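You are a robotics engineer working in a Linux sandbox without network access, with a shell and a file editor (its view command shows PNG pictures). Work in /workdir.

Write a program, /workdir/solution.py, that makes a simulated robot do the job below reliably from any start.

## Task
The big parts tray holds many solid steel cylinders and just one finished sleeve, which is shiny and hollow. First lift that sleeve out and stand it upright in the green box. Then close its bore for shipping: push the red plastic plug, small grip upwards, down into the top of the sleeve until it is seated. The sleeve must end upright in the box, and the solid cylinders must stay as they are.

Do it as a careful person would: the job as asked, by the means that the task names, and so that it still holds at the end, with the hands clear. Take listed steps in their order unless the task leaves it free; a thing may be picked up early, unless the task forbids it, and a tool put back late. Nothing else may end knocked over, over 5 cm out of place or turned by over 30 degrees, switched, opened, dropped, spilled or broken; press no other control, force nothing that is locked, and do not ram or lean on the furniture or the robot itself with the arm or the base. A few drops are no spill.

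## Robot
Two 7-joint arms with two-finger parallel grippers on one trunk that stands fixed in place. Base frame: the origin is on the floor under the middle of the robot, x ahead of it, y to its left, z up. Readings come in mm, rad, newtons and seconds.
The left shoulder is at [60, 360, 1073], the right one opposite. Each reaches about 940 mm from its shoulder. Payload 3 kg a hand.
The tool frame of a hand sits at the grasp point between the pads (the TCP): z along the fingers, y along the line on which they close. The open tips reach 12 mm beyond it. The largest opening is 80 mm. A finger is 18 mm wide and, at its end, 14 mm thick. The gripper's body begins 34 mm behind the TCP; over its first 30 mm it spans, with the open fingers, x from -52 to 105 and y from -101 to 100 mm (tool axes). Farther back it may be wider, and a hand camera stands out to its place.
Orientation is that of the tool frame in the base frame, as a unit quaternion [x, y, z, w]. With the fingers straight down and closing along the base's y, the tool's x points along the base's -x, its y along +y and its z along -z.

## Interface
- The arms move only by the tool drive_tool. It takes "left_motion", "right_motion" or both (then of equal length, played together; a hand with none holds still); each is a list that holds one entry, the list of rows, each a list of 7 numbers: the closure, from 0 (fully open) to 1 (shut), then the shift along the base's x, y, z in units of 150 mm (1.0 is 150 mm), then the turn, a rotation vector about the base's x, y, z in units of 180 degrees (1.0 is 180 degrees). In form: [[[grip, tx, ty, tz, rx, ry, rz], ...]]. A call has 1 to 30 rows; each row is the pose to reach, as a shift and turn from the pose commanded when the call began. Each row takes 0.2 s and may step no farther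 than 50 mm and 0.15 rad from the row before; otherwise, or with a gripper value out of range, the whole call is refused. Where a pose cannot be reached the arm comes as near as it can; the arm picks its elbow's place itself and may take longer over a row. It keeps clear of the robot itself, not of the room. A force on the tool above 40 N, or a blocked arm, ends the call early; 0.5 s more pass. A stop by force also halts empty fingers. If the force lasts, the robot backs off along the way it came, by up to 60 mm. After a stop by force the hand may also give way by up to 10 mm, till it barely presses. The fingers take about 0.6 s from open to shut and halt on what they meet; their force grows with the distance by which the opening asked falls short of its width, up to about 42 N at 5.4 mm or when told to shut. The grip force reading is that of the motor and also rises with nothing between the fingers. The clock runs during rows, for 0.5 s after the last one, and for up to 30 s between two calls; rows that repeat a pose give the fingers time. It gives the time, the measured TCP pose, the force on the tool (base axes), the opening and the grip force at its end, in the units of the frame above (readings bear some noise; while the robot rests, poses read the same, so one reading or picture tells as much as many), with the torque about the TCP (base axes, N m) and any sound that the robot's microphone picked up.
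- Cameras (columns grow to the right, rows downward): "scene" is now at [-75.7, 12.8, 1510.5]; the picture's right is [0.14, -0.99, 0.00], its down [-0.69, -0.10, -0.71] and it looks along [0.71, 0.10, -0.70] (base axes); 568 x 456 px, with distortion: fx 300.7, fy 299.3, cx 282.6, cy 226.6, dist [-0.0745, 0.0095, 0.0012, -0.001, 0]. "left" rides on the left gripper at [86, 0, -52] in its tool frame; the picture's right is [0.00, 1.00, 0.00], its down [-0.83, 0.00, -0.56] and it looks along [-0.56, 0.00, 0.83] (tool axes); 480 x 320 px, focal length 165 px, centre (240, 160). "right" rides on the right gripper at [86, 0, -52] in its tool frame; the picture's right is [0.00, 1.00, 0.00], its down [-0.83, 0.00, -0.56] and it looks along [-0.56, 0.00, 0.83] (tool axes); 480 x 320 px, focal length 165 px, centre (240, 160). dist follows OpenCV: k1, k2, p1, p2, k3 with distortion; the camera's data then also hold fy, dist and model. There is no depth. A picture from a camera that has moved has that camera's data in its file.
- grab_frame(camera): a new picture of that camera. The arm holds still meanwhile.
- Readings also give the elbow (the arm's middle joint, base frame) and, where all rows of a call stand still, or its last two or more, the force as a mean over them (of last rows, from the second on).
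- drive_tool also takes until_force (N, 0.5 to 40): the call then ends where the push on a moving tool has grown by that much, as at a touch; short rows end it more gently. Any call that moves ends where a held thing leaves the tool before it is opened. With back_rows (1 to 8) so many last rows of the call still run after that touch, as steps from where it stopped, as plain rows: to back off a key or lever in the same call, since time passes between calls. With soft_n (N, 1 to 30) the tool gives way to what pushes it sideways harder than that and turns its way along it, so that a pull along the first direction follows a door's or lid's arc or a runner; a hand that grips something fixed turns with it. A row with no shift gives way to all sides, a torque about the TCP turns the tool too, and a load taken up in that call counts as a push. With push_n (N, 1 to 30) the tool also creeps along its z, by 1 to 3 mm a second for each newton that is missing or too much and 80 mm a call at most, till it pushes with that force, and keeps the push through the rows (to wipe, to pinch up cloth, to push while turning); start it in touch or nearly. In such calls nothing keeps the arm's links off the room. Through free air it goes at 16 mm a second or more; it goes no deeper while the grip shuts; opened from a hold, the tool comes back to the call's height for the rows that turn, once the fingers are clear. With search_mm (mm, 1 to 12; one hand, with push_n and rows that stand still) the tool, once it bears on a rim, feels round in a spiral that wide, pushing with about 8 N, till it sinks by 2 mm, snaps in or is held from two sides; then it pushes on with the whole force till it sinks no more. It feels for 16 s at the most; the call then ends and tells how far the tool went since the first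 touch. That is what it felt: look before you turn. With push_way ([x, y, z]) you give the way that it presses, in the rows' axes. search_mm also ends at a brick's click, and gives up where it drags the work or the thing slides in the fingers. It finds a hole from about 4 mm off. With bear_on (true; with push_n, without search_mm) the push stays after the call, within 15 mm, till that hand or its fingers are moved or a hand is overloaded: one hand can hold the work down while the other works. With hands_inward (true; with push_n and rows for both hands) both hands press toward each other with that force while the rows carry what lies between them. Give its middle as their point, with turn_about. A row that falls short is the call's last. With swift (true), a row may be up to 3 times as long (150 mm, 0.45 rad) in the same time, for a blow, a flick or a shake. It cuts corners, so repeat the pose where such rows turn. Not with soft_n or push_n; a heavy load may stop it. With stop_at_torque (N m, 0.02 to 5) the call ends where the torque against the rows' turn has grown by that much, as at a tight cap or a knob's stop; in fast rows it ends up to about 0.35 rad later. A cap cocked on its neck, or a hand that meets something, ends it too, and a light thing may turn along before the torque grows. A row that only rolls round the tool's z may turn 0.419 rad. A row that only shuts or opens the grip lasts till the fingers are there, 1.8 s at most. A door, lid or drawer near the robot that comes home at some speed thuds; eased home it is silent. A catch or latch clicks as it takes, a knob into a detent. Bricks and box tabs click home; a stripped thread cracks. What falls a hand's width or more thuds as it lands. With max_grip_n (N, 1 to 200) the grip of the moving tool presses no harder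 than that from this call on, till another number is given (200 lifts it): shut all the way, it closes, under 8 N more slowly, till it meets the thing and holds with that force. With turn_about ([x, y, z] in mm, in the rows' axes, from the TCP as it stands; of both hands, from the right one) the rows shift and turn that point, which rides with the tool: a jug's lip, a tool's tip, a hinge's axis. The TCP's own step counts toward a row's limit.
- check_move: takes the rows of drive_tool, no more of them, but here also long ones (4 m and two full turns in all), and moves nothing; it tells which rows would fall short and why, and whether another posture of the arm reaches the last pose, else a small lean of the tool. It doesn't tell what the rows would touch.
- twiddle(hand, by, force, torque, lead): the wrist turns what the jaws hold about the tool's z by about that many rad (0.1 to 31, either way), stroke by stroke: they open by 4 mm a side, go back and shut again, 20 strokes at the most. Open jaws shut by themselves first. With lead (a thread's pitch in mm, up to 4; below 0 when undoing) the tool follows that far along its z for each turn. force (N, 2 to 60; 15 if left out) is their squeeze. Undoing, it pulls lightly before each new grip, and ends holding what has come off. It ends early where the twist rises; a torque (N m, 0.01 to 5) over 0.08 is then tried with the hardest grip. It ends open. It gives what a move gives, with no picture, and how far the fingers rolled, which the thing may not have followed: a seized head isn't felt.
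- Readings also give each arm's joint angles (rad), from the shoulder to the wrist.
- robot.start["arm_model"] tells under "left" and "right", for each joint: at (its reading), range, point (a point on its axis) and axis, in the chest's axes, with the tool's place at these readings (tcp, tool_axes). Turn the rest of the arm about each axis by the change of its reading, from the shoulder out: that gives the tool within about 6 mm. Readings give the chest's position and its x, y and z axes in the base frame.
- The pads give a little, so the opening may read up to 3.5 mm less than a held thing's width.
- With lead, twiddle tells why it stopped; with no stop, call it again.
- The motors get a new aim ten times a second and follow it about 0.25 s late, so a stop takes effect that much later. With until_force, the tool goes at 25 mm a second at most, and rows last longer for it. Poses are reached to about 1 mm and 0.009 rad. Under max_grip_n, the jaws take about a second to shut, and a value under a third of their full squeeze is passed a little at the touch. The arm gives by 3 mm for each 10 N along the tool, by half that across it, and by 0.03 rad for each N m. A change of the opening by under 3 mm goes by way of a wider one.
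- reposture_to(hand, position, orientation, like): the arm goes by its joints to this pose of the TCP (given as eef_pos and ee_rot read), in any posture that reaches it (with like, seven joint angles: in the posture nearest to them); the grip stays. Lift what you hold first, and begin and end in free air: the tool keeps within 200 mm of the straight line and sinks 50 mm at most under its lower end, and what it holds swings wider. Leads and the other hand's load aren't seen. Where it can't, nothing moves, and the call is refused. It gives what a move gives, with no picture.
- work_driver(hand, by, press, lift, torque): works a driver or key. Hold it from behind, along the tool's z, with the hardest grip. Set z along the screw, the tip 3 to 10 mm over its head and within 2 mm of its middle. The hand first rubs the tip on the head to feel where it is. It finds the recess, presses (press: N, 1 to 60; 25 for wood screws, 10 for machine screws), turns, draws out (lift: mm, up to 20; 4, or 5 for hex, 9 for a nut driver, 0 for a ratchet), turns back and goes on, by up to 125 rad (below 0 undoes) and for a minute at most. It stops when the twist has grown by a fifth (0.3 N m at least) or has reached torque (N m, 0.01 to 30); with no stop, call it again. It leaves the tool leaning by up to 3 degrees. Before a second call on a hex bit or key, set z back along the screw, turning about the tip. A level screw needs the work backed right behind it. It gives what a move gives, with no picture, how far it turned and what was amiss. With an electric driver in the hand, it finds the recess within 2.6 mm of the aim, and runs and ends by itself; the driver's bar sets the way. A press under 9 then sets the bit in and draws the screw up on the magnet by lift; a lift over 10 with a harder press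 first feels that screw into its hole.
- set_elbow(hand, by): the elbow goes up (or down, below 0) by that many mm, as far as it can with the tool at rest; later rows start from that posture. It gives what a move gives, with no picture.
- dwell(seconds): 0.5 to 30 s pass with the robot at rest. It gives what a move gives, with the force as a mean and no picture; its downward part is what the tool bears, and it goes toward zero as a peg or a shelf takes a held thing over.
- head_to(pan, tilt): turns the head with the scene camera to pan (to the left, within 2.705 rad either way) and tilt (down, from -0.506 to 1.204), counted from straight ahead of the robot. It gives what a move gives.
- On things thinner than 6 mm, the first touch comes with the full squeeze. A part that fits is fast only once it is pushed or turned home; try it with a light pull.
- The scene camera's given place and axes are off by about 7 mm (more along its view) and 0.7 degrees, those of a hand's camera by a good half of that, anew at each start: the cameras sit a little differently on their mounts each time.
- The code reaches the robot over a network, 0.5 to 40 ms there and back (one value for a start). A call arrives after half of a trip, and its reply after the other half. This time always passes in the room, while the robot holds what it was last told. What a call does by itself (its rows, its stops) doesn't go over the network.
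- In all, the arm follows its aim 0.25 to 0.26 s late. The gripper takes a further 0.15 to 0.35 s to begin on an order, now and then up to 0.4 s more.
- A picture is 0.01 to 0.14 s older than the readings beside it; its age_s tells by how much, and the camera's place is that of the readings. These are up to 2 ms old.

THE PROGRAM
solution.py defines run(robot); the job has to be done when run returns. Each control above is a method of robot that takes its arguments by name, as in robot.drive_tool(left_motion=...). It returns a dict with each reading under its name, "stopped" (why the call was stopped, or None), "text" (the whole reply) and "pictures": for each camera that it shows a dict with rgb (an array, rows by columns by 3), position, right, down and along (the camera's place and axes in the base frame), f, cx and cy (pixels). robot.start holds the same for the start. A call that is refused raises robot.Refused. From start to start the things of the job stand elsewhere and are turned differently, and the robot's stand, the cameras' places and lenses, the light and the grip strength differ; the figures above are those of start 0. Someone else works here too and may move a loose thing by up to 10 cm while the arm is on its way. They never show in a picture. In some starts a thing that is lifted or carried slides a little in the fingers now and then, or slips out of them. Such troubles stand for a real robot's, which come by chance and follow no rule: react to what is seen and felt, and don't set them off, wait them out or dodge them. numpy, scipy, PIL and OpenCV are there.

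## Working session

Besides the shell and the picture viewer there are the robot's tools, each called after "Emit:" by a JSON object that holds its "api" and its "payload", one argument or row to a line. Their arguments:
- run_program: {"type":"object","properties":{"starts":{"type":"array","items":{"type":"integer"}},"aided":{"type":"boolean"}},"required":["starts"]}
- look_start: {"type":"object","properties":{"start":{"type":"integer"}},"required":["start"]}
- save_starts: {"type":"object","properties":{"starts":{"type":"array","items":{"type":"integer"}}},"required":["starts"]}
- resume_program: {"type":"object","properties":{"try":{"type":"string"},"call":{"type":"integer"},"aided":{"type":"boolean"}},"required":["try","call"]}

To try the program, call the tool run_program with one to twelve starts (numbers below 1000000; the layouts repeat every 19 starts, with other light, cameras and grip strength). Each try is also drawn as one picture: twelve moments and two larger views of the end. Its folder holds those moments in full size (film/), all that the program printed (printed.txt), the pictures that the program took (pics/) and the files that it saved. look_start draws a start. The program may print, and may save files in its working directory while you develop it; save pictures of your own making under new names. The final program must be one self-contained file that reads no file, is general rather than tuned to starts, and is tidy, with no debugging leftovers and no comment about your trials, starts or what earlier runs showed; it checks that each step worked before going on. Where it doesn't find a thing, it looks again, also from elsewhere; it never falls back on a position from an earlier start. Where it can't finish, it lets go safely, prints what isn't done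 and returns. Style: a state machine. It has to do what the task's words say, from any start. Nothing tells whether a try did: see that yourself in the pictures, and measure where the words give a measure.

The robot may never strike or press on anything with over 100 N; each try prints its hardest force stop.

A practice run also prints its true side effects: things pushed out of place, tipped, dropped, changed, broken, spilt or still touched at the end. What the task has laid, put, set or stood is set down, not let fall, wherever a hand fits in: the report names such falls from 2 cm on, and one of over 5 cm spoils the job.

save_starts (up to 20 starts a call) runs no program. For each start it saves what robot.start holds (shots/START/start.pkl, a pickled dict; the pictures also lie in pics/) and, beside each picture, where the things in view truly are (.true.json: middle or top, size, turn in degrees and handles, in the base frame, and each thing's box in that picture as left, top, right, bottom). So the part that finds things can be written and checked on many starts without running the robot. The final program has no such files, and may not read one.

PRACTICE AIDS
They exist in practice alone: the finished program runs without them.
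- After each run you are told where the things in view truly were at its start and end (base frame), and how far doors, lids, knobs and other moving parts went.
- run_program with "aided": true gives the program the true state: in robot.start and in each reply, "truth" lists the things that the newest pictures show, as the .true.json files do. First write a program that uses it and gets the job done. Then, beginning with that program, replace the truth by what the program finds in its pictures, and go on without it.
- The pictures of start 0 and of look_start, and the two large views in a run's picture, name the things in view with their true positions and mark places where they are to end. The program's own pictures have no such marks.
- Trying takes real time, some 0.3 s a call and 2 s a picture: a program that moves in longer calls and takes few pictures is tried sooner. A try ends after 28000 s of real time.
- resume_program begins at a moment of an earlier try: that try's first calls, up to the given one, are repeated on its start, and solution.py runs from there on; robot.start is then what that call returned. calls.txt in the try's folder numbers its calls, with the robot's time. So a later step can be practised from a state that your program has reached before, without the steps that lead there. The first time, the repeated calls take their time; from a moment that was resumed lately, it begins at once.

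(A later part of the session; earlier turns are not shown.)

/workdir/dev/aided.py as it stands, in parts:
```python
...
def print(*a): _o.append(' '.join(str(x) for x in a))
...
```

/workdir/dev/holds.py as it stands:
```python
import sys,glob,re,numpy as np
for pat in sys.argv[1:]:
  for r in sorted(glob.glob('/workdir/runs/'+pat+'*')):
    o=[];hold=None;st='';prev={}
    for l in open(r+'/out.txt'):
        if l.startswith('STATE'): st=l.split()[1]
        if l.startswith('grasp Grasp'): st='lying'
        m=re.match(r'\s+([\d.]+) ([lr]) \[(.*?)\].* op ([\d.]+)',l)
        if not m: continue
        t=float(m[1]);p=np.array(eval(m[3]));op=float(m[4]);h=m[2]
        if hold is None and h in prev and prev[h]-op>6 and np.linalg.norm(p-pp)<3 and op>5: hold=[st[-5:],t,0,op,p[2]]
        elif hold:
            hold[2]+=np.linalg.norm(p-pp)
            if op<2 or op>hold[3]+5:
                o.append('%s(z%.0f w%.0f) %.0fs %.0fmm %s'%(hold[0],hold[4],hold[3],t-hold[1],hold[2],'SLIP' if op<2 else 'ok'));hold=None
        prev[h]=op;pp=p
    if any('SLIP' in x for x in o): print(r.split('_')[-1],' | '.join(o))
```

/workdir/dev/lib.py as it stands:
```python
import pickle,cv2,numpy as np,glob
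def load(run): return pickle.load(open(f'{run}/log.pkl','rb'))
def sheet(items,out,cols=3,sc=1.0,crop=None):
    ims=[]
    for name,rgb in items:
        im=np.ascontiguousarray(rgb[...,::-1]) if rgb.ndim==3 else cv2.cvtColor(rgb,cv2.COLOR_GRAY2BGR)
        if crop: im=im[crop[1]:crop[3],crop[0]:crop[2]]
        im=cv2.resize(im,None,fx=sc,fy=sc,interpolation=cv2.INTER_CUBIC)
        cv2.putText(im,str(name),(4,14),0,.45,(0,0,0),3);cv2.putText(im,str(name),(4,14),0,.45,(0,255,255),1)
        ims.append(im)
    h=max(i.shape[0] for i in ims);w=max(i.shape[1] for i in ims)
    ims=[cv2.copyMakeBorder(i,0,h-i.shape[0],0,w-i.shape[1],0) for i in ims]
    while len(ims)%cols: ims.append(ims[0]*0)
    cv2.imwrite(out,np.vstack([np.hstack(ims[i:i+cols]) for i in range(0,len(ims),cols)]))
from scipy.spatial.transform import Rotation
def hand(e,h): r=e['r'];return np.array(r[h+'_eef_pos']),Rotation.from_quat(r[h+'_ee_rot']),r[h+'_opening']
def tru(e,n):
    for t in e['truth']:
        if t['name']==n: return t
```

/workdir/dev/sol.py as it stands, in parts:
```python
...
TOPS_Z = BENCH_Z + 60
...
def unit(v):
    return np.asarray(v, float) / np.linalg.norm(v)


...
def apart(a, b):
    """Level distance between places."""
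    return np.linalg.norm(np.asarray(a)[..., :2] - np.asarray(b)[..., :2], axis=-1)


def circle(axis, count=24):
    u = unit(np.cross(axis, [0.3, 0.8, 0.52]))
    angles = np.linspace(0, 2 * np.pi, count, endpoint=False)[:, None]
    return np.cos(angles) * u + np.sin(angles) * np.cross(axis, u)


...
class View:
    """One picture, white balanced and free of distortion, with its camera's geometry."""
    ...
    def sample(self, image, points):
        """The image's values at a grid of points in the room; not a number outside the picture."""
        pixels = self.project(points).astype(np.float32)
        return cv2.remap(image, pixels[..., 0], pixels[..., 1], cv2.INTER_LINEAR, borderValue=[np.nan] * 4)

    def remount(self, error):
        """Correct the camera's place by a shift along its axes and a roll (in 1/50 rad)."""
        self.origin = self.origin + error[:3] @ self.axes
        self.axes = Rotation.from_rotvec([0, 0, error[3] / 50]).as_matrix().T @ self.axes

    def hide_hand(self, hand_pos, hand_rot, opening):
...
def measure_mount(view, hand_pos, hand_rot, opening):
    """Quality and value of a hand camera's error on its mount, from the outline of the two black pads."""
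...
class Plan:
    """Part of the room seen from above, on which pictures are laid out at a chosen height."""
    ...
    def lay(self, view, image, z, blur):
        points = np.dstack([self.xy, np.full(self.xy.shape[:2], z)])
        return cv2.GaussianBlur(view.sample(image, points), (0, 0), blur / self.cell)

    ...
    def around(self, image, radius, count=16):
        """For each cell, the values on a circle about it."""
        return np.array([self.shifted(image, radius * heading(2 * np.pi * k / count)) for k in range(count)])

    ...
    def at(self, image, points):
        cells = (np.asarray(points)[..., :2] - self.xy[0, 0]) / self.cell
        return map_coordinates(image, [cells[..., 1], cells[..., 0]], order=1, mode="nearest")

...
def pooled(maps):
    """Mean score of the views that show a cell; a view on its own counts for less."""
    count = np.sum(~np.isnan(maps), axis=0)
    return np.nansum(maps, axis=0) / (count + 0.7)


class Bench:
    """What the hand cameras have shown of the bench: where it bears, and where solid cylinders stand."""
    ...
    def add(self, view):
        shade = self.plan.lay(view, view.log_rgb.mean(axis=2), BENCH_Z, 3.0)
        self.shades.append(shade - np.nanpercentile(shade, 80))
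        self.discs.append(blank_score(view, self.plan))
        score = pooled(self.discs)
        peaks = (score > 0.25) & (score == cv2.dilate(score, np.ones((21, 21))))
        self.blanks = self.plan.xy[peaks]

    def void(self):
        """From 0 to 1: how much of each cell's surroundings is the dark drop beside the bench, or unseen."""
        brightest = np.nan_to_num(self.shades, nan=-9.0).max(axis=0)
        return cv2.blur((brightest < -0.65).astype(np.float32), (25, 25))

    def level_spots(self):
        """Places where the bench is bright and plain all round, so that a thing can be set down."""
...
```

View /tmp/a.png

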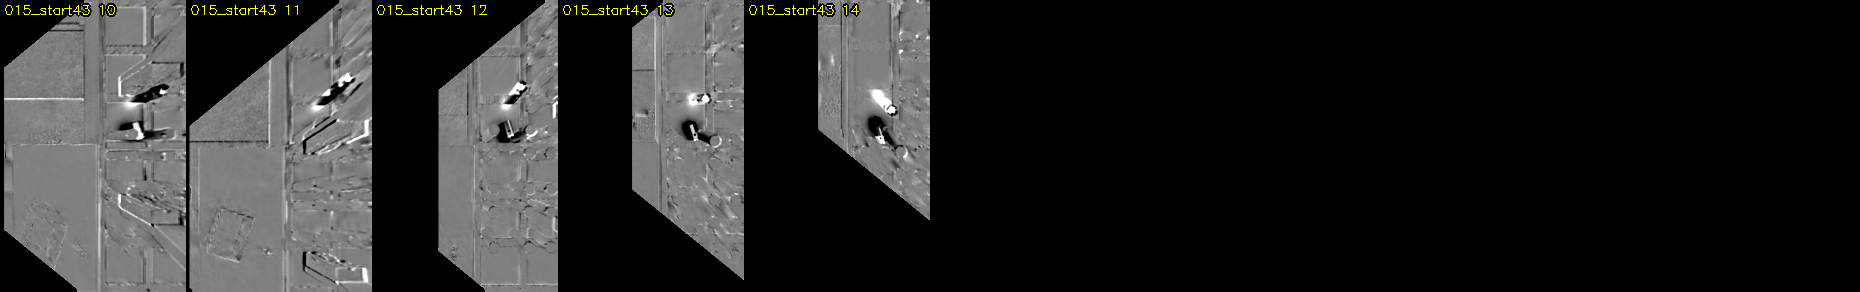

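```bash
cd /workdir; python dev/holds.py 012 014 015; grep -h "left the tool" runs/01[245]*/out.txt | cut -c1-220 | head -30; sed -n 1,40p runs/012_start10/out.txt | cut -c1-150
```

```text
start10 leeve(z780 w34) 8s 570mm SLIP
start13 leeve(z779 w34) 2s 85mm SLIP | leeve(z779 w34) 5s 394mm SLIP
start15 leeve(z779 w34) 5s 368mm SLIP
start22 leeve(z779 w34) 5s 326mm SLIP
start24 leeve(z780 w34) 4s 289mm SLIP
start6 leeve(z779 w34) 18s 720mm ok | _plug(z771 w11) 5s 308mm SLIP
start40 fetch(z780 w34) 9s 775mm SLIP | lying(z762 w33) 2s 99mm SLIP | lying(z755 w33) 5s 139mm SLIP | fetch(z779 w34) 8s 231mm ok | lying(z754 w58) 2s 88mm SLIP | lying(z753 w58) 17s 243mm ok | lying(z760 w34) 2s 77mm SLIP | lying(z755 w33) 8s 121mm SLIP | lying(z760 w33) 4s 105mm ok
start43 fetch(z779 w33) 8s 157mm ok | lying(z761 w33) 2s 104mm SLIP | lying(z755 w33) 15s 256mm ok | lying(z760 w33) 15s 197mm ok | fetch(z777 w34) 9s 237mm ok | lying(z757 w33) 8s 116mm SLIP | lying(z761 w33) 5s 116mm SLIP | lying(z754 w34) 2s 110mm SLIP | lying(z756 w34) 19s 200mm ok | fetch(z779 w33) 6s 242mm SLIP
start44 fetch(z780 w34) 2s 83mm SLIP | lying(z755 w34) 2s 100mm SLIP | lying(z761 w33) 22s 876mm ok | fetch(z780 w33) 8s 118mm ok
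   26.9 r [435.0, 68.6, 867.2] [-0.0, 0.0, 0.0] F [-1.7, 0.2, 1.8] op 0.00  stopped in row 14 (right hand): the held thing left the tool; the commanded pose is now the measured one
   27.2 r [757.8, -338.0, 864.4] [-0.0, 0.0, 0.0] F [0.1, 0.0, 0.7] op 0.00  stopped in row 7 (right hand): the held thing left the tool; the commanded pose is now the measured one
   47.8 r [608.3, -70.8, 865.6] [-0.0, 0.0, 0.0] F [-0.8, 0.7, 0.0] op 0.10  stopped in row 14 (right hand): the held thing left the tool; the commanded pose is now the measured one
   30.1 r [664.2, -76.0, 865.8] [0.0, 0.0, 0.0] F [-0.4, 0.9, 1.0] op 0.00  stopped in row 14 (right hand): the held thing left the tool; the commanded pose is now the measured one
   22.8 r [642.9, -102.0, 862.3] [0.0, 0.0, 0.0] F [0.5, 0.0, -0.1] op 0.00  stopped in row 12 (right hand): the held thing left the tool; the commanded pose is now the measured one
   22.4 r [676.4, -41.1, 864.2] [0.0, -0.0, 0.0] F [-0.7, 1.6, 0.3] op 0.00  stopped in row 10 (right hand): the held thing left the tool; the commanded pose is now the measured one
   65.9 l [604.3, 216.4, 869.2] [-7.0, -0.0, -0.0] F [0.7, -2.4, 0.4] op 0.00  stopped in row 10 (left hand): the held thing left the tool; the commanded pose is now the measured one
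   36.6 r [373.3, 258.2, 854.5] [27.0, 10.0, 0.0] F [-0.3, 0.3, -0.4] op 0.00  stopped in row 7 (right hand): the held thing left the tool; the commanded pose is now the measured one
   94.0 l [410.8, 198.5, 860.8] [136.0, -0.0, -0.0] F [-0.4, 0.8, -0.1] op 0.00  stopped in row 8 (left hand): the held thing left the tool; the commanded pose is now the measured one
   110.7 l [381.1, 181.7, 865.4] [-157.0, -10.0, -0.0] F [-0.2, 0.3, 0.5] op 0.30  stopped in row 12 (left hand): the held thing left the tool; the commanded pose is now the measured one
   185.9 l [522.3, 316.0, 842.6] [-112.0, -19.0, 0.0] F [-0.9, 0.4, 0.7] op 0.10  stopped in row 8 (left hand): the held thing left the tool; the commanded pose is now the measured one
   237.2 l [518.0, 318.2, 837.0] [-146.0, -20.0, -0.0] F [-0.6, 0.2, 0.8] op 0.00  stopped in row 8 (left hand): the held thing left the tool; the commanded pose is now the measured one
   258.9 l [514.2, 308.4, 865.7] [2.0, -20.0, 0.0] F [-0.3, -1.2, 0.5] op 0.00  stopped in row 1 (left hand): the held thing left the tool; the commanded pose is now the measured one
   80.3 r [780.6, -116.0, 865.2] [73.0, -20.0, -0.0] F [0.2, -0.8, 0.0] op 0.00  stopped in row 8 (right hand): the held thing left the tool; the commanded pose is now the measured one
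   212.6 r [785.9, -337.5, 864.2] [-84.0, 24.0, -0.0] F [0.1, -1.8, -0.7] op 0.00  stopped in row 9 (right hand): the held thing left the tool; the commanded pose is now the measured one
   237.3 r [775.4, -278.3, 865.5] [9.0, -19.0, 0.0] F [-0.2, 1.2, 0.1] op 0.00  stopped in row 14 (right hand): the held thing left the tool; the commanded pose is now the measured one
   306.5 r [791.8, -437.4, 855.6] [-41.0, 13.0, 0.0] F [0.2, -0.5, 0.4] op 0.10  stopped in row 10 (right hand): the held thing left the tool; the commanded pose is now the measured one
   32.8 r [740.2, -359.9, 863.2] [43.0, 0.0, 0.0] F [-0.5, -1.1, 0.2] op 0.20  stopped in row 7 (right hand): the held thing left the tool; the commanded pose is now the measured one
   50.1 r [798.2, -370.4, 855.6] [170.0, -10.0, 0.0] F [-0.9, 0.0, 0.2] op 0.00  stopped in row 9 (right hand): the held thing left the tool; the commanded pose is now the measured one
STATE start
   2.9 l [479.9, 480.9, 1029.9] [0.0, 0.0, 0.0] F [-0.1, 0.5, -0.1] op 80.30  
STATE search_box
   pic 1 scene [('eeve', [744.0, -174.0, 764.0], 0), ('plug', [538.0, 246.0, 753.0], 0)]
STATE search_sleeve
   7.0 r [700.3, -399.7, 979.3] [0.0, 0.0, 0.0] F [-0.4, 0.5, -0.9] op 80.00  
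   pic 2 right [('eeve', [744.0, -174.0, 764.0], 0), ('plug', [538.0, 246.0, 753.0], 0)]
survey 1 0.45 [ 740.64 -176.93]
   10.0 r [699.0, -170.5, 979.7] [0.0, 0.0, 0.0] F [0.4, -0.1, -0.2] op 80.00  
   pic 3 right [('eeve', [744.0, -174.0, 764.0], 0), ('plug', [538.0, 246.0, 753.0], 0)]
survey 2 0.49 [ 740.71 -175.96]
STATE approach_sleeve
   12.1 r [785.6, -177.0, 880.2] [0.0, 0.0, 0.0] F [-1.1, -0.1, 0.1] op 56.20  
   pic 4 right [('eeve', [744.0, -174.0, 764.0], 0), ('plug', [538.0, 246.0, 753.0], 0)]
bore 0.54 [ 743.64 -174.34]
STATE grasp_sleeve
   13.8 r [744.7, -173.4, 820.2] [0.0, -0.0, 0.0] F [0.6, -0.4, -0.2] op 56.20  
   pic 5 right [('eeve', [744.0, -174.0, 764.0], 0), ('plug', [538.0, 246.0, 753.0], 0)]
bore 0.63 [ 739.38 -173.03]
   17.3 r [743.5, -173.1, 779.7] [0.0, -0.0, 0.0] F [-0.3, 0.2, 0.0] op 56.20 {'until_force': 5} 
   19.2 r [743.5, -173.2, 779.9] [0.0, -0.0, -0.0] F [-1.3, -0.3, 1.6] op 34.10  
   21.2 r [743.1, -174.6, 864.3] [-0.0, 0.0, -0.0] F [-0.1, 0.7, -1.5] op 34.10  
STATE carry_sleeve
   23.7 r [715.1, 25.4, 865.0] [0.0, -0.0, 0.0] F [0.0, -0.3, -3.5] op 34.10  
   26.9 r [435.0, 68.6, 867.2] [-0.0, 0.0, 0.0] F [-1.7, 0.2, 1.8] op 0.00  stopped in row 14 (right hand): the held thing left the tool; the commande
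   29.0 r [436.9, 67.3, 866.6] [-0.0, 0.0, 0.0] F [0.0, 0.1, -0.9] op 50.10  
STATE search_sleeve
   30.1 r [437.0, 67.7, 905.3] [0.0, 0.0, -0.0] F [-0.4, -0.1, -0.6] op 50.10  
   33.6 r [479.7, -400.7, 1029.1] [-0.0, -0.0, 0.0] F [-0.1, -0.2, 0.4] op 80.10  
   38.3 l [413.9, -1.3, 979.6] [-0.0, 0.0, 0.0] F [0.9, -0.3, -0.8] op 80.30  
   pic 6 left [('eeve', [488.0, 28.0, 752.0], 90), ('plug', [538.0, 246.0, 753.0], 0), (' box', [380.0, 81.0, 762.0], 0)]
survey 1 0.35 [998.04 662.5 ]
   40.5 l [416.2, 138.5, 980.2] [0.0, 0.0, 0.0] F [-0.1, -0.1, 0.2] op 80.30  
   pic 7 left [('eeve', [488.0, 28.0, 752.0], 90), ('plug', [538.0, 246.0, 753.0], 0), (' box', [380.0, 81.0, 762.0], 0)]
survey 2 0.35 [998.04 662.5 ]
STATE approach_sleeve
   45.9 l [816.6, 498.9, 919.0] [12.0, -19.0, -0.0] F [-0.7, -0.1, 0.8] op 55.90  
   47.9 l [912.9, 586.0, 903.9] [15.0, -24.0, 0.0] F [1.0, 0.0, -0.1] op 55.90  
   pic 8 left [('eeve', [488.0, 28.0, 752.0], 90), ('plug', [538.0, 246.0, 753.0], 0), (' box', [1140.0, 595.0, 762.0], 0)]
bore 0.12 [1002.85  659.96]
```

```bash
cd /workdir/dev; cat > t14.py <<'E'
from lib import *
from sol import *
import glob,sys
it=[]
for r in ('015_start43','015_start44','015_start40','015_start41'):
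    L=load('../runs/'+r);b=Bench();vs=[]
    for e in L[2:7]:
        v=View(e['pictures'][e['cam']]);v.hide_hand(*hand(e,e['cam']));b.add(v);vs.append(v)
    O=np.nanmedian([v.sample(v.rgb,np.dstack([b.plan.xy,np.full(b.plan.xy.shape[:2],735.)])) for v in vs],axis=0)
    O=np.nan_to_num(O).clip(0,255).astype(np.uint8).copy()
    O[...,2]=np.maximum(O[...,2],(b.void()*255).astype(np.uint8))
    px=lambda p:tuple(np.int32((np.array(p[:2])-b.plan.xy[0,0])/b.plan.cell))
    T={tuple(np.round(np.array(t['centre'][:2])/10)):t['centre'] for e in L[:8] for t in e['truth'] if t['name']=='steel blank'}
    for p in T.values(): cv2.circle(O,px(p),8,(0,255,0),1)
    for p in b.blanks: cv2.circle(O,px(p),3,(255,0,0),-1)
    for p in b.level_spots(): cv2.circle(O,px(p),1,(255,255,0),-1)
    it.append((r,O[::-1,::-1].transpose(1,0,2)))
sheet(it,'/tmp/a.png',cols=2,sc=1.4)
E
python t14.py 2>&1 | grep -v Warn
```

```text
  O=np.nanmedian([v.sample(v.rgb,np.dstack([b.plan.xy,np.full(b.plan.xy.shape[:2],735.)])) for v in vs],axis=0)
```

View /tmp/a.png

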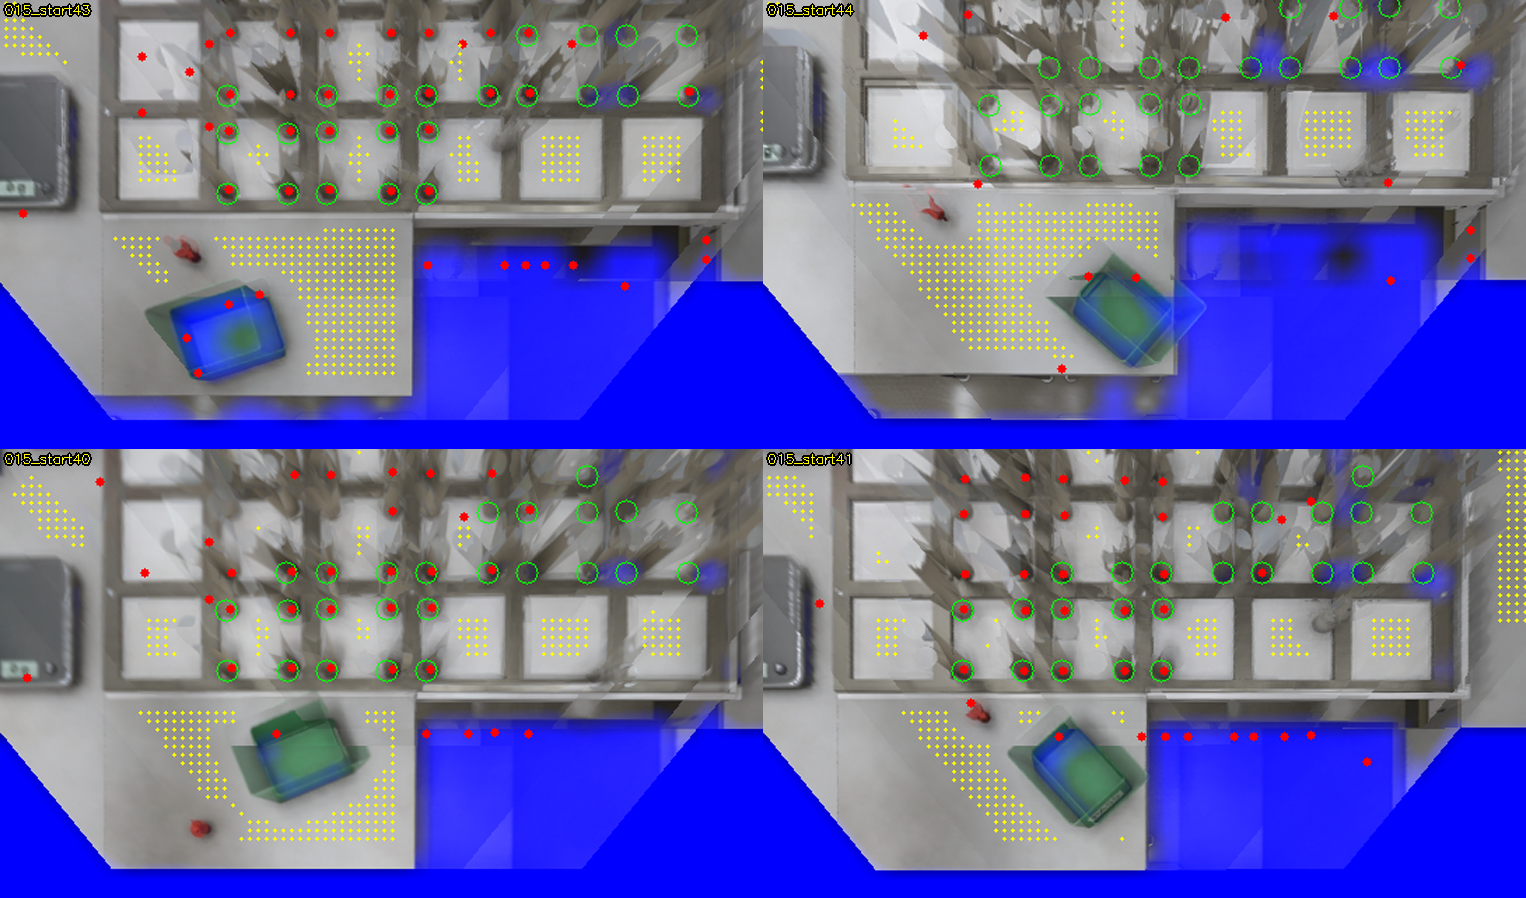

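```bash
cd /workdir/dev; cat > t15.py <<'E'
from lib import *
from sol import *
it=[]
for r in ('015_start44','015_start41'):
    L=load('../runs/'+r)
    for e in L[4:7]: it.append((r,e['pictures'][e['cam']]['rgb']))
sheet(it,'/tmp/a.png',cols=3,sc=1.15)
E
python t15.py
```

```text
(no output)
```

View /tmp/a.png

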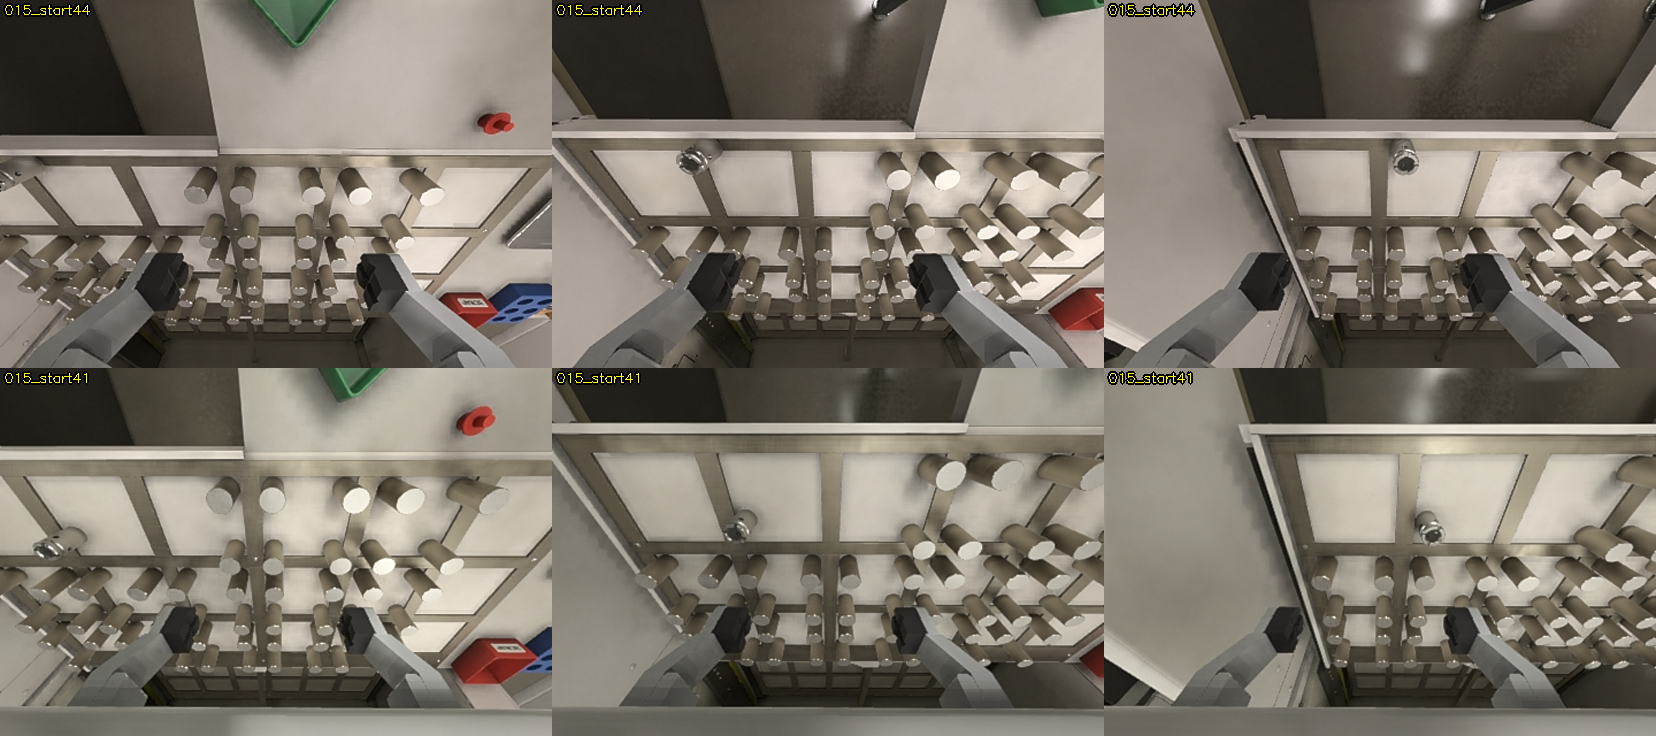

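```bash
cd /workdir/dev; cat >> lib.py <<'E'
GX=[667,775,841,949,1014,1123,1188];GY=[277,169,99,-10,-79,-188,-258,-367,-438,-546]
GRID=np.array([(x,y) for x in GX for y in GY if x>800 or y>-100],float)
def true_blanks(L):
    T=np.array([t['centre'][:2] for e in L for t in e['truth'] if t['name']=='steel blank'])
    best=min(((np.linalg.norm(T[:,None]-(GRID+[dx,dy]),axis=2).min(1).mean(),dx,dy) for dx in(-50,0,50,100) for dy in(-50,0,50)))
    return GRID+best[1:],best
E
cat > t16.py <<'E'
from lib import *
from sol import *
import glob
for r in sorted(glob.glob('../runs/01[245]_*')+glob.glob('../runs/005*')):
    L=load(r);print(r[8:],np.round(true_blanks(L)[1],1),sum(e.get('cam') in('left','right') for e in L),end=' | ')
it=[]
for r in ('015_start44','015_start41','015_start40'):
    L=load('../runs/'+r);G=true_blanks(L)[0]
    for e in L[5:7]:
        v=View(e['pictures'][e['cam']]);pl=Plan((850,-250),(200,330),1.6)
        I=v.sample(v.log_rgb,np.dstack([pl.xy,np.full(pl.xy.shape[:2],795.)]))
        a=np.nan_to_num(np.exp(I)-10).clip(0,255).astype(np.uint8)
        c=np.nan_to_num(60+500*(I[...,0]-I[...,2])).clip(0,255).astype(np.uint8)
        for im in(a,np.dstack([c]*3)): it.append(('',im[::-1,::-1].transpose(1,0,2)))
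sheet(it,'/tmp/a.png',cols=4)
E
python t16.py
```

```text
005_start21 [0.7 0.  0. ] 22 | 005_start23 [  0.7   0.  -50. ] 22 | 005_start25 [  0.8 100.    0. ] 16 | 005_start26 [  0.8 100.  -50. ] 24 | 005_start27 [ 0.8 50.  50. ] 29 | 005_start29 [0.7 0.  0. ] 22 | 005_start30 [ 0.8 50.   0. ] 24 | 005_start32 [1. 0. 0.] 18 | 005_start34 [ 0.7 50.   0. ] 24 | 005_start35 [ 0.8 50.   0. ] 22 | 005_start37 [  0.7 100.    0. ] 22 | 005_start38 [0.8 0.  0. ] 22 | 012_start10 [0.9 0.  0. ] 8 | 012_start13 [1. 0. 0.] 15 | 012_start15 [ 0.8 50.   0. ] 24 | 012_start16 [ 0.7 50.   0. ] 14 | 012_start19 [0.7 0.  0. ] 12 | 012_start20 [  0.8  50.  -50. ] 12 | 012_start22 [ 0.7  0.  50. ] 21 | 012_start24 [ 0.9 50.   0. ] 8 | 012_start28 [0.8 0.  0. ] 12 | 012_start6 [  0.8 100.    0. ] 13 | 012_start7 [  0.8 100.  -50. ] 12 | 012_start8 [ 0.7 50.  50. ] 23 | 014_start40 [0.8 0.  0. ] 12 | 014_start41 [ 0.8  0.  50. ] 12 | 014_start43 [ 0.9 50.   0. ] 12 | 015_start40 [0.7 0.  0. ] 25 | 015_start41 [ 0.9  0.  50. ] 15 | 015_start43 [ 0.9 50.   0. ] 35 | 015_start44 [  0.8 100.    0. ] 14 | 
```

View /tmp/a.png

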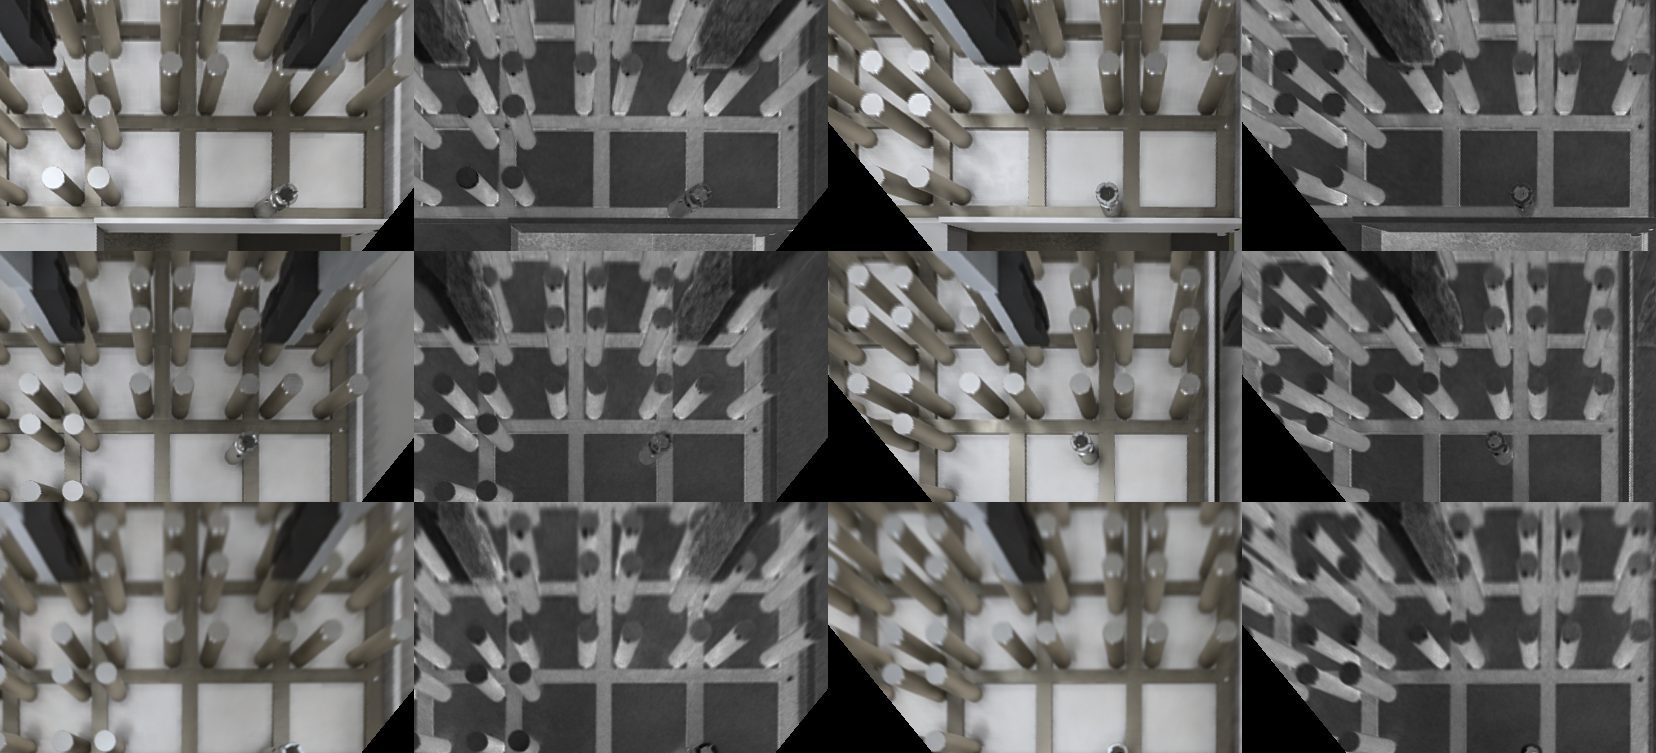

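```bash
cd /workdir/dev; cat > t17.py <<'E'
from lib import *
from sol import *
import glob,warnings;warnings.simplefilter('ignore')
def pts(plan,z,off=0): return np.dstack([plan.xy+off,np.full(plan.xy.shape[:2],z)])
def bs(view,plan):
    tan=cv2.GaussianBlur(view.log_rgb[...,0]-view.log_rgb[...,2],(0,0),.8)
    away=apart(plan.xy,view.origin)[...,None];toward=(view.origin[:2]-plan.xy)/np.maximum(away,1);across=toward[...,::-1]*[1,-1]
    side=np.array([view.sample(tan,pts(plan,z,15*toward+k*8*across)) for z in(742,758,773,786) for k in(-1,1)])
    top=plan.around(plan.lay(view,tan,TOPS_Z,2.),9,8)
    flank=np.array([view.sample(tan,pts(plan,z,k*25*across)) for z in(750,765,780) for k in(-1,1)])
    s=np.minimum(side,.2)
    sc=s.mean(0)-s.std(0)-np.abs(top).mean(0)*.7-FL*np.clip(flank,0,.2).mean(0)
    return np.where(away[...,0]>60,sc,np.nan)
FL=.4
it=[]
for r in sorted(glob.glob('../runs/015_*')+glob.glob('../runs/012_start24')+glob.glob('../runs/012_start[678]')+glob.glob('../runs/012_start1[35]')):
    L=load(r);G=true_blanks(L)[0];pl=Bench().plan;M=[]
    for e in L[2:7]:
        if e['cam']=='scene' or e['tag'] not in('before','search_sleeve'): continue
        v=View(e['pictures'][e['cam']]);v.hide_hand(*hand(e,e['cam']));M.append(bs(v,pl))
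    S=pooled(M).astype(np.float32);S=cv2.GaussianBlur(S,(0,0),1.2)
    pk=(S>.02)&(S==cv2.dilate(S,np.ones((21,21))));P=pl.xy[pk];q=S[pk]
    G=G[(G[:,0]<990)];D=np.linalg.norm(P[:,None]-G,axis=2)
    tq=[q[D[:,k]<14].max(initial=0) for k in range(len(G))]
    f=(D.min(1)>14)&(P[:,0]<980)&(abs(P[:,1])<600)
    print(r[8:],len(M),'true',np.sort(tq)[:6].round(2),np.median(tq).round(2),'err',np.percentile(D.min(0),[50,90]).round(1),'false',[(round(float(a),2),p.astype(int).tolist()) for a,p in sorted(zip(q[f],P[f]),key=lambda a:-a[0])[:3]])
    it.append((r,(128+S*900).clip(0,255).astype(np.uint8)[::-1,::-1].T))
sheet(it[-6:],'/tmp/a.png',cols=3)
E
python t17.py
```

```text
012_start13 2 true [0.   0.   0.   0.   0.03 0.04] 0.06 err [ 7.9 64.9] false [(0.04, [602, -72]), (0.04, [645, -577]), (0.03, [600, -577])]
012_start15 2 true [0.   0.   0.   0.   0.   0.04] 0.06 err [ 3.7 69.1] false [(0.05, [635, -132]), (0.05, [635, -72]), (0.04, [635, -580])]
012_start24 3 true [0.   0.   0.   0.03 0.03 0.05] 0.07 err [ 4.4 66.1] false [(0.1, [640, -75]), (0.07, [640, -130]), (0.05, [635, -580])]
012_start6 2 true [0.   0.   0.   0.   0.04 0.04] 0.05 err [ 4.3 68.5] false [(0.05, [677, -77]), (0.04, [675, -132]), (0.04, [630, -70])]
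012_start7 2 true [0.   0.   0.   0.   0.04 0.04] 0.06 err [ 9.3 71.3] false [(0.06, [670, -175]), (0.06, [620, -107]), (0.04, [682, -312])]
012_start8 2 true [0. 0. 0. 0. 0. 0.] 0.05 err [  6.8 100.5] false [(0.05, [635, -32]), (0.04, [635, -547]), (0.03, [692, -525])]
015_start40 5 true [0. 0. 0. 0. 0. 0.] 0.05 err [10.5 16.7] false [(0.08, [845, -562]), (0.07, [845, -382]), (0.07, [382, 322])]
015_start41 5 true [0.04 0.04 0.04 0.05 0.05 0.05] 0.06 err [4.3 6.5] false [(0.06, [545, -27]), (0.04, [542, -187]), (0.04, [642, -535])]
015_start43 5 true [0.   0.   0.04 0.04 0.05 0.05] 0.07 err [ 8.1 17.8] false [(0.05, [580, -225]), (0.04, [580, -302]), (0.04, [582, -72])]
015_start44 5 true [0. 0. 0. 0. 0. 0.] 0.0 err [ 21.3 110.9] false [(0.07, [947, -570]), (0.05, [947, -387]), (0.04, [615, -75])]
```

View /tmp/a.png

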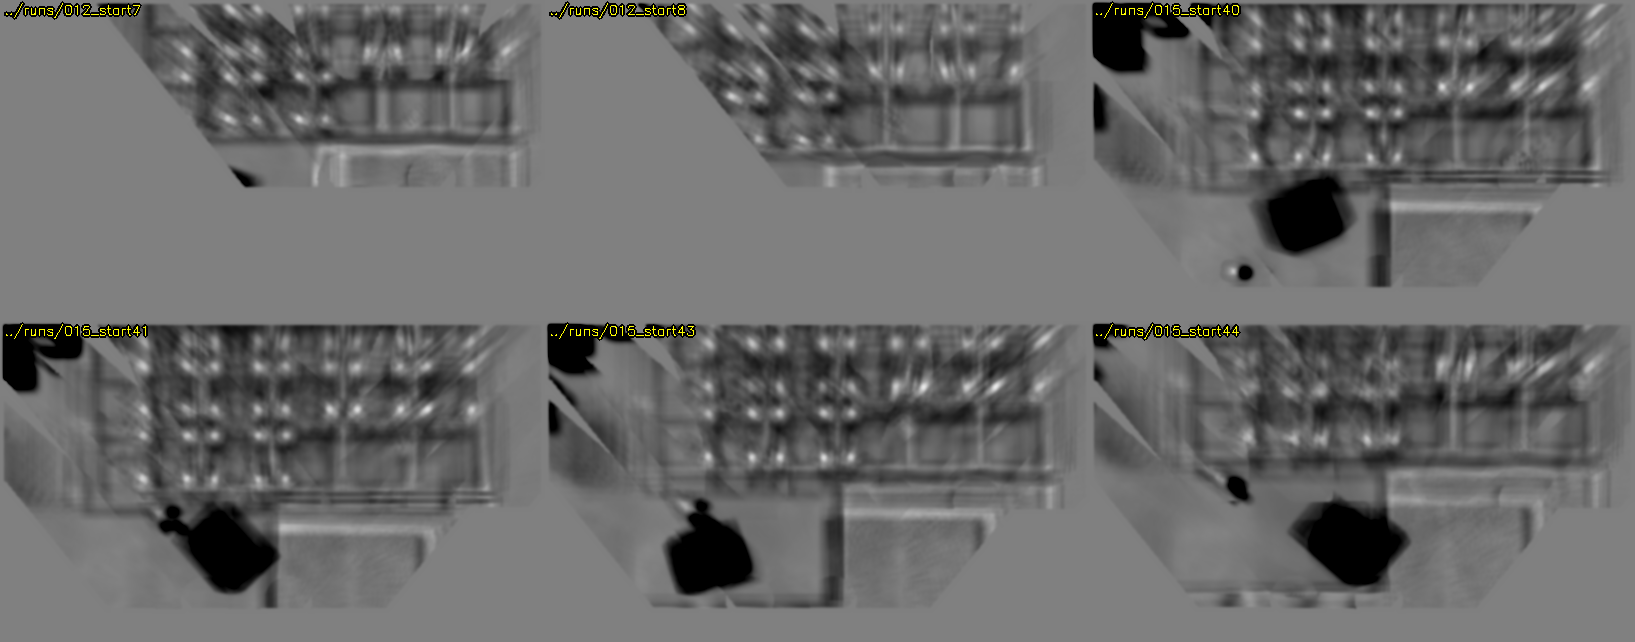

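```bash
cd /workdir/dev; cat >> lib.py <<'E'
import os
def views(run,L=None):
    import sol
    L=L or load(run);f=run+'/mounts.pkl'
    if os.path.exists(f): M=pickle.load(open(f,'rb'))
    else:
        M={'left':[],'right':[]}
        for e in L:
            for c,p in e['pictures'].items():
                if c in M and len(M[c])<5 and e['r'][c+'_opening']>38:
                    q,err=sol.measure_mount(sol.View(p),*hand(e,c))
                    if q>.5:M[c].append(err)
        pickle.dump(M,open(f,'wb'))
    def get(i,c=None):
        e=L[i];c=c or e['cam'];v=sol.View(e['pictures'][c])
        if c in M:
            if M[c]: v.remount(np.median(M[c],axis=0))
            v.hide_hand(*hand(e,c))
        return v
    get.M=M
    return L,get
E
cat > t17.py <<'E'
from lib import *
from sol import *
import glob,warnings;warnings.simplefilter('ignore')
def pts(plan,z,off=0): return np.dstack([plan.xy+off,np.full(plan.xy.shape[:2],z)])
def feats(view,plan):
    tan=cv2.GaussianBlur(view.log_rgb[...,0]-view.log_rgb[...,2],(0,0),.8)
    away=apart(plan.xy,view.origin)[...,None];toward=(view.origin[:2]-plan.xy)/np.maximum(away,1);across=toward[...,::-1]*[1,-1]
    F=[]
    for k,im in enumerate((np.clip(tan,-.3,.3),view.log_rgb[...,2])):
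        side=np.array([view.sample(im,pts(plan,z,15*toward+k*8*across)) for z in(742,758,773,786) for k in(-1,1)])
        t=plan.lay(view,im,TOPS_Z,1.5)
        top=np.concatenate([plan.around(t,6,4),plan.around(t,12.5,8)])
        out=plan.around(t,22,12)
        flank=np.array([view.sample(im,pts(plan,z,k*25*across)) for z in(750,765,780) for k in(-1,1)])
        ref=0 if k==0 else np.nanpercentile(im,75)
        F+=[side.mean(0)-ref,side.std(0),top.mean(0)-ref,top.std(0),flank.mean(0)-ref,np.tanh(8*np.abs(out-top.mean(0))).mean(0),np.tanh(6*(top.mean(0)-side[-2:].mean(0)))]
    h=view.origin[2]-TOPS_Z
    return np.array(F),away[...,0],h
D=[]
for r in sorted(glob.glob('../runs/015_*')+glob.glob('../runs/012_start*')):
    L,get=views(r);G=true_blanks(L)[0];pl=Plan((780,-100),(220,480),2.5);print(r[8:],np.median(get.M['right'],axis=0).round(1),end=' ')
    V=[]
    for i,e in enumerate(L[:8]):
        if e.get('cam') not in('left','right') or e['tag'] not in('before','search_sleeve','approach_sleeve'): continue
        F,a,h=feats(get(i),pl);V.append((F.astype(np.float16),a.astype(np.float16),h))
    D.append((r,G,V))
pickle.dump(D,open('/tmp/bf.pkl','wb'))
E
python t17.py; python -c "import sklearn" ; python -c "import torch"
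```

```text
012_start10 [ 4.3 -0.3  0.6 -0.5] 012_start13 [ 4.4 -2.6 -5.4 -0.4] 012_start15 [ 1.  -1.2  0.6 -0.3] 012_start16 [ 2.9 -1.7 10.3  0.2] 012_start19 [ 2.4 -0.9  8.   0. ] 012_start20 [-0.5 -1.7 -4.3 -0.5] 012_start22 [-1.3  4.1 -8.1  0.1] 012_start24 [ 1.1  0.8 -1.  -0.1] 012_start28 [-3.9  2.4 -6.6  0.1] 012_start6 [-0.3  1.8  0.4 -0.1] 012_start7 [ 0.5  2.2 -9.2 -0. ] 012_start8 [-3.7  2.1 -3.9 -0.1] 015_start40 [ 5.5 -2.1 -0.1  0.3] 015_start41 [ 3.8  1.2 -4.  -0.2] 015_start43 [ 3.4 -3.2 -2.7  0.3] 015_start44 [ 6.7 -2.8  7.9 -0.3] Traceback (most recent call last):
  File "<string>", line 1, in <module>
    import sklearn
ModuleNotFoundError: No module named 'sklearn'
Traceback (most recent call last):
  File "<string>", line 1, in <module>
    import torch
ModuleNotFoundError: No module named 'torch'
```

```bash
cd /workdir/dev; cat > t18.py <<'E'
from lib import *
from sol import *
import warnings,sys;warnings.simplefilter('ignore')
D=pickle.load(open('/tmp/bf.pkl','rb'));pl=Plan((780,-100),(220,480),2.5)
names=[a+b for a in('tan_','blue_') for b in('side','sidestd','top','topstd','flank','edge','step')]
rng=np.random.default_rng(0);X=[];Y=[]
for r,G,V in D:
    d=np.linalg.norm(pl.xy[:,:,None]-G,axis=3).min(2)
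    for F,a,h in V:
        ok=np.isfinite(F).all(0)&(a<1.7*h)&(a>.25*h)
        pos=ok&(d<3.5);neg=ok&(d>14)&(rng.random(d.shape)<.15)
        X+=[F[:,pos].T,F[:,neg].T];Y+=[np.ones(pos.sum()),np.zeros(neg.sum())]
X=np.vstack(X).astype(float);Y=np.concatenate(Y);print(X.shape,Y.sum())
def fit(idx):
    A=np.column_stack([X[:,idx],np.ones(len(X))]);w=np.zeros(A.shape[1]);W=np.where(Y>0,10,1.)
    for _ in range(25):
        p=1/(1+np.exp(-A@w));w-=np.linalg.solve((A.T*(W*p*(1-p)))@A+1e-3*np.eye(len(w)),A.T@(W*(p-Y)))
    p=np.clip(1/(1+np.exp(-A@w)),1e-9,1-1e-9);return w,-(W*(Y*np.log(p)+(1-Y)*np.log(1-p))).sum()/W.sum()
sel=[]
for n in range(7):
    k=min((k for k in range(14) if k not in sel),key=lambda k:fit(sel+[k])[1]);sel.append(k);w,l=fit(sel)
    print([names[k] for k in sel],w.round(1),round(l,4))
    if n in(3,4,5):
        o=[]
        for r,G,V in D:
            S=np.array([np.tanh((np.tensordot(w[:-1],F[sel].astype(np.float32),1)+w[-1])/6) for F,a,h in V])
            W=np.array([np.where(a>.25*h,(h*h/(h*h+a.astype(float)**2))**2,0) for F,a,h in V])*np.isfinite(S)
            P=(np.nansum(S*W,0)-.02)/(W.sum(0)+.02);P=P.astype(np.float32)
            pk=(P==cv2.dilate(P,np.ones((19,19))));Q=pl.xy[pk];q=P[pk];seen=pl.at(W.sum(0),G)>.1
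            Gs=G[seen&(G[:,0]<980)];d=np.linalg.norm(Q[:,None]-Gs,axis=2);tq=[q[d[:,k]<12].max(initial=-1) for k in range(len(Gs))]
            f=np.linalg.norm(Q[:,None]-G,axis=2).min(1)>14
            o.append('%s n%d t%.2f/%.2f f%.2f'%(r[-2:],len(tq),*np.sort(tq)[:2],q[f].max()))
        print('   ',' | '.join(o))
E
python t18.py
```

```text
(184637, 14) 2406.0
['tan_step'] [-17.6 -10.7] 0.0614
['tan_step', 'tan_side'] [-13.9  36.2 -13.1] 0.0462
['tan_step', 'tan_side', 'blue_topstd'] [-11.7  45.7 -15.5 -10.6] 0.0309
['tan_step', 'tan_side', 'blue_topstd', 'blue_edge'] [-11.1  38.4 -24.   11.6 -17.4] 0.0238
    10 n20 t0.54/0.55 f0.05 | 13 n19 t0.43/0.52 f-0.18 | 15 n11 t0.62/0.64 f0.18 | 16 n11 t0.60/0.61 f-0.14 | 19 n18 t0.39/0.52 f-0.13 | 20 n12 t0.63/0.66 f0.42 | 22 n21 t0.43/0.52 f0.36 | 24 n17 t0.65/0.68 f0.23 | 28 n18 t0.55/0.57 f0.21 | t6 n9 t0.48/0.50 f0.37 | t7 n10 t0.55/0.62 f0.42 | t8 n9 t0.54/0.58 f0.43 | 40 n26 t0.32/0.50 f-0.18 | 41 n25 t0.43/0.49 f0.45 | 43 n17 t0.52/0.58 f0.30 | 44 n16 t0.35/0.41 f0.13
['tan_step', 'tan_side', 'blue_topstd', 'blue_edge', 'blue_top'] [ -7.9  62.9 -24.1  15.3   8.1 -20.4] 0.0177
    10 n20 t0.55/0.59 f-0.10 | 13 n19 t0.40/0.52 f-0.13 | 15 n11 t0.66/0.70 f0.03 | 16 n11 t0.58/0.66 f0.00 | 19 n18 t0.32/0.53 f-0.16 | 20 n12 t0.67/0.70 f0.26 | 22 n21 t0.41/0.57 f0.03 | 24 n17 t0.69/0.70 f0.30 | 28 n18 t0.56/0.58 f0.28 | t6 n9 t0.46/0.47 f-0.22 | t7 n10 t0.52/0.64 f0.21 | t8 n9 t0.64/0.68 f0.11 | 40 n26 t0.27/0.49 f-0.12 | 41 n25 t0.44/0.45 f0.27 | 43 n17 t0.60/0.66 f0.31 | 44 n16 t0.36/0.47 f0.01
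['tan_step', 'tan_side', 'blue_topstd', 'blue_edge', 'blue_top', 'tan_topstd'] [ -8.   66.3 -14.6  16.    8.3 -52.8 -21.2] 0.0169
    10 n20 t0.56/0.57 f-0.09 | 13 n19 t0.42/0.53 f-0.06 | 15 n11 t0.66/0.71 f0.07 | 16 n11 t0.60/0.66 f0.07 | 19 n18 t0.35/0.54 f-0.12 | 20 n12 t0.68/0.70 f0.29 | 22 n21 t0.40/0.57 f0.08 | 24 n17 t0.69/0.70 f0.33 | 28 n18 t0.57/0.58 f0.16 | t6 n9 t0.47/0.47 f-0.11 | t7 n10 t0.51/0.65 f0.25 | t8 n9 t0.65/0.69 f0.16 | 40 n26 t0.29/0.50 f-0.11 | 41 n25 t0.45/0.45 f0.30 | 43 n17 t0.58/0.66 f0.33 | 44 n16 t0.37/0.48 f-0.01
['tan_step', 'tan_side', 'blue_topstd', 'blue_edge', 'blue_top', 'tan_topstd', 'tan_edge'] [ -7.6  64.6 -12.   12.4   8.  -71.3   6.2 -20.3] 0.0164
```

```bash
cd /workdir/dev; cat >> lib.py <<'E'
def true_sleeve(e):
    t=tru(e,'turned sleeve');b=tru(e,'sleeve bore')
    if not t: return None,None
    c=np.array(t['centre'])
    if t['tilt']<20: return c,np.array([0,0,1.])
    if not b: return c,None
    a=np.array(b.get('top',b.get('centre')))-c
    return c,a/np.linalg.norm(a)
E
cat > t19.py <<'E'
from lib import *
from sol import *
it=[];P=[]
for r,ids in (('015_start40',(15,16,17,28,29,30)),('015_start41',(15,16,17)),('015_start43',(15,16,17,29,30,31,44,45,46)),('012_start15',(14,15)),('012_start22',(10,11)),('012_start24',(8,9))):
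    L,get=views('../runs/'+r)
    for i in ids:
        e=L[i];c,a=true_sleeve(e);v=get(i)
        if a is None: print(r,i,'no axis');continue
        m=v.origin-c;m=unit(m-(m@a)*a);n=np.cross(a,m)
        u=np.arange(-45,45.1,.4)[None,:,None];w=np.arange(-27,27.1,.4)[:,None,None]
        pts=c+u*a+w*n+np.sqrt(np.maximum(17**2-w**2,0))*m
        O=np.nan_to_num(v.sample(v.rgb,pts)).clip(0,255).astype(np.uint8).copy()
        for uu in(-29,11,29): O[:8,int((uu+45)/.4)]=(255,0,0)
        it.append((f'{r[-2:]} {i} {np.round(v.origin-c).astype(int).tolist()}',O))
sheet(it,'/tmp/a.png',cols=6)
E
python t19.py
```

```text
(no output)
```

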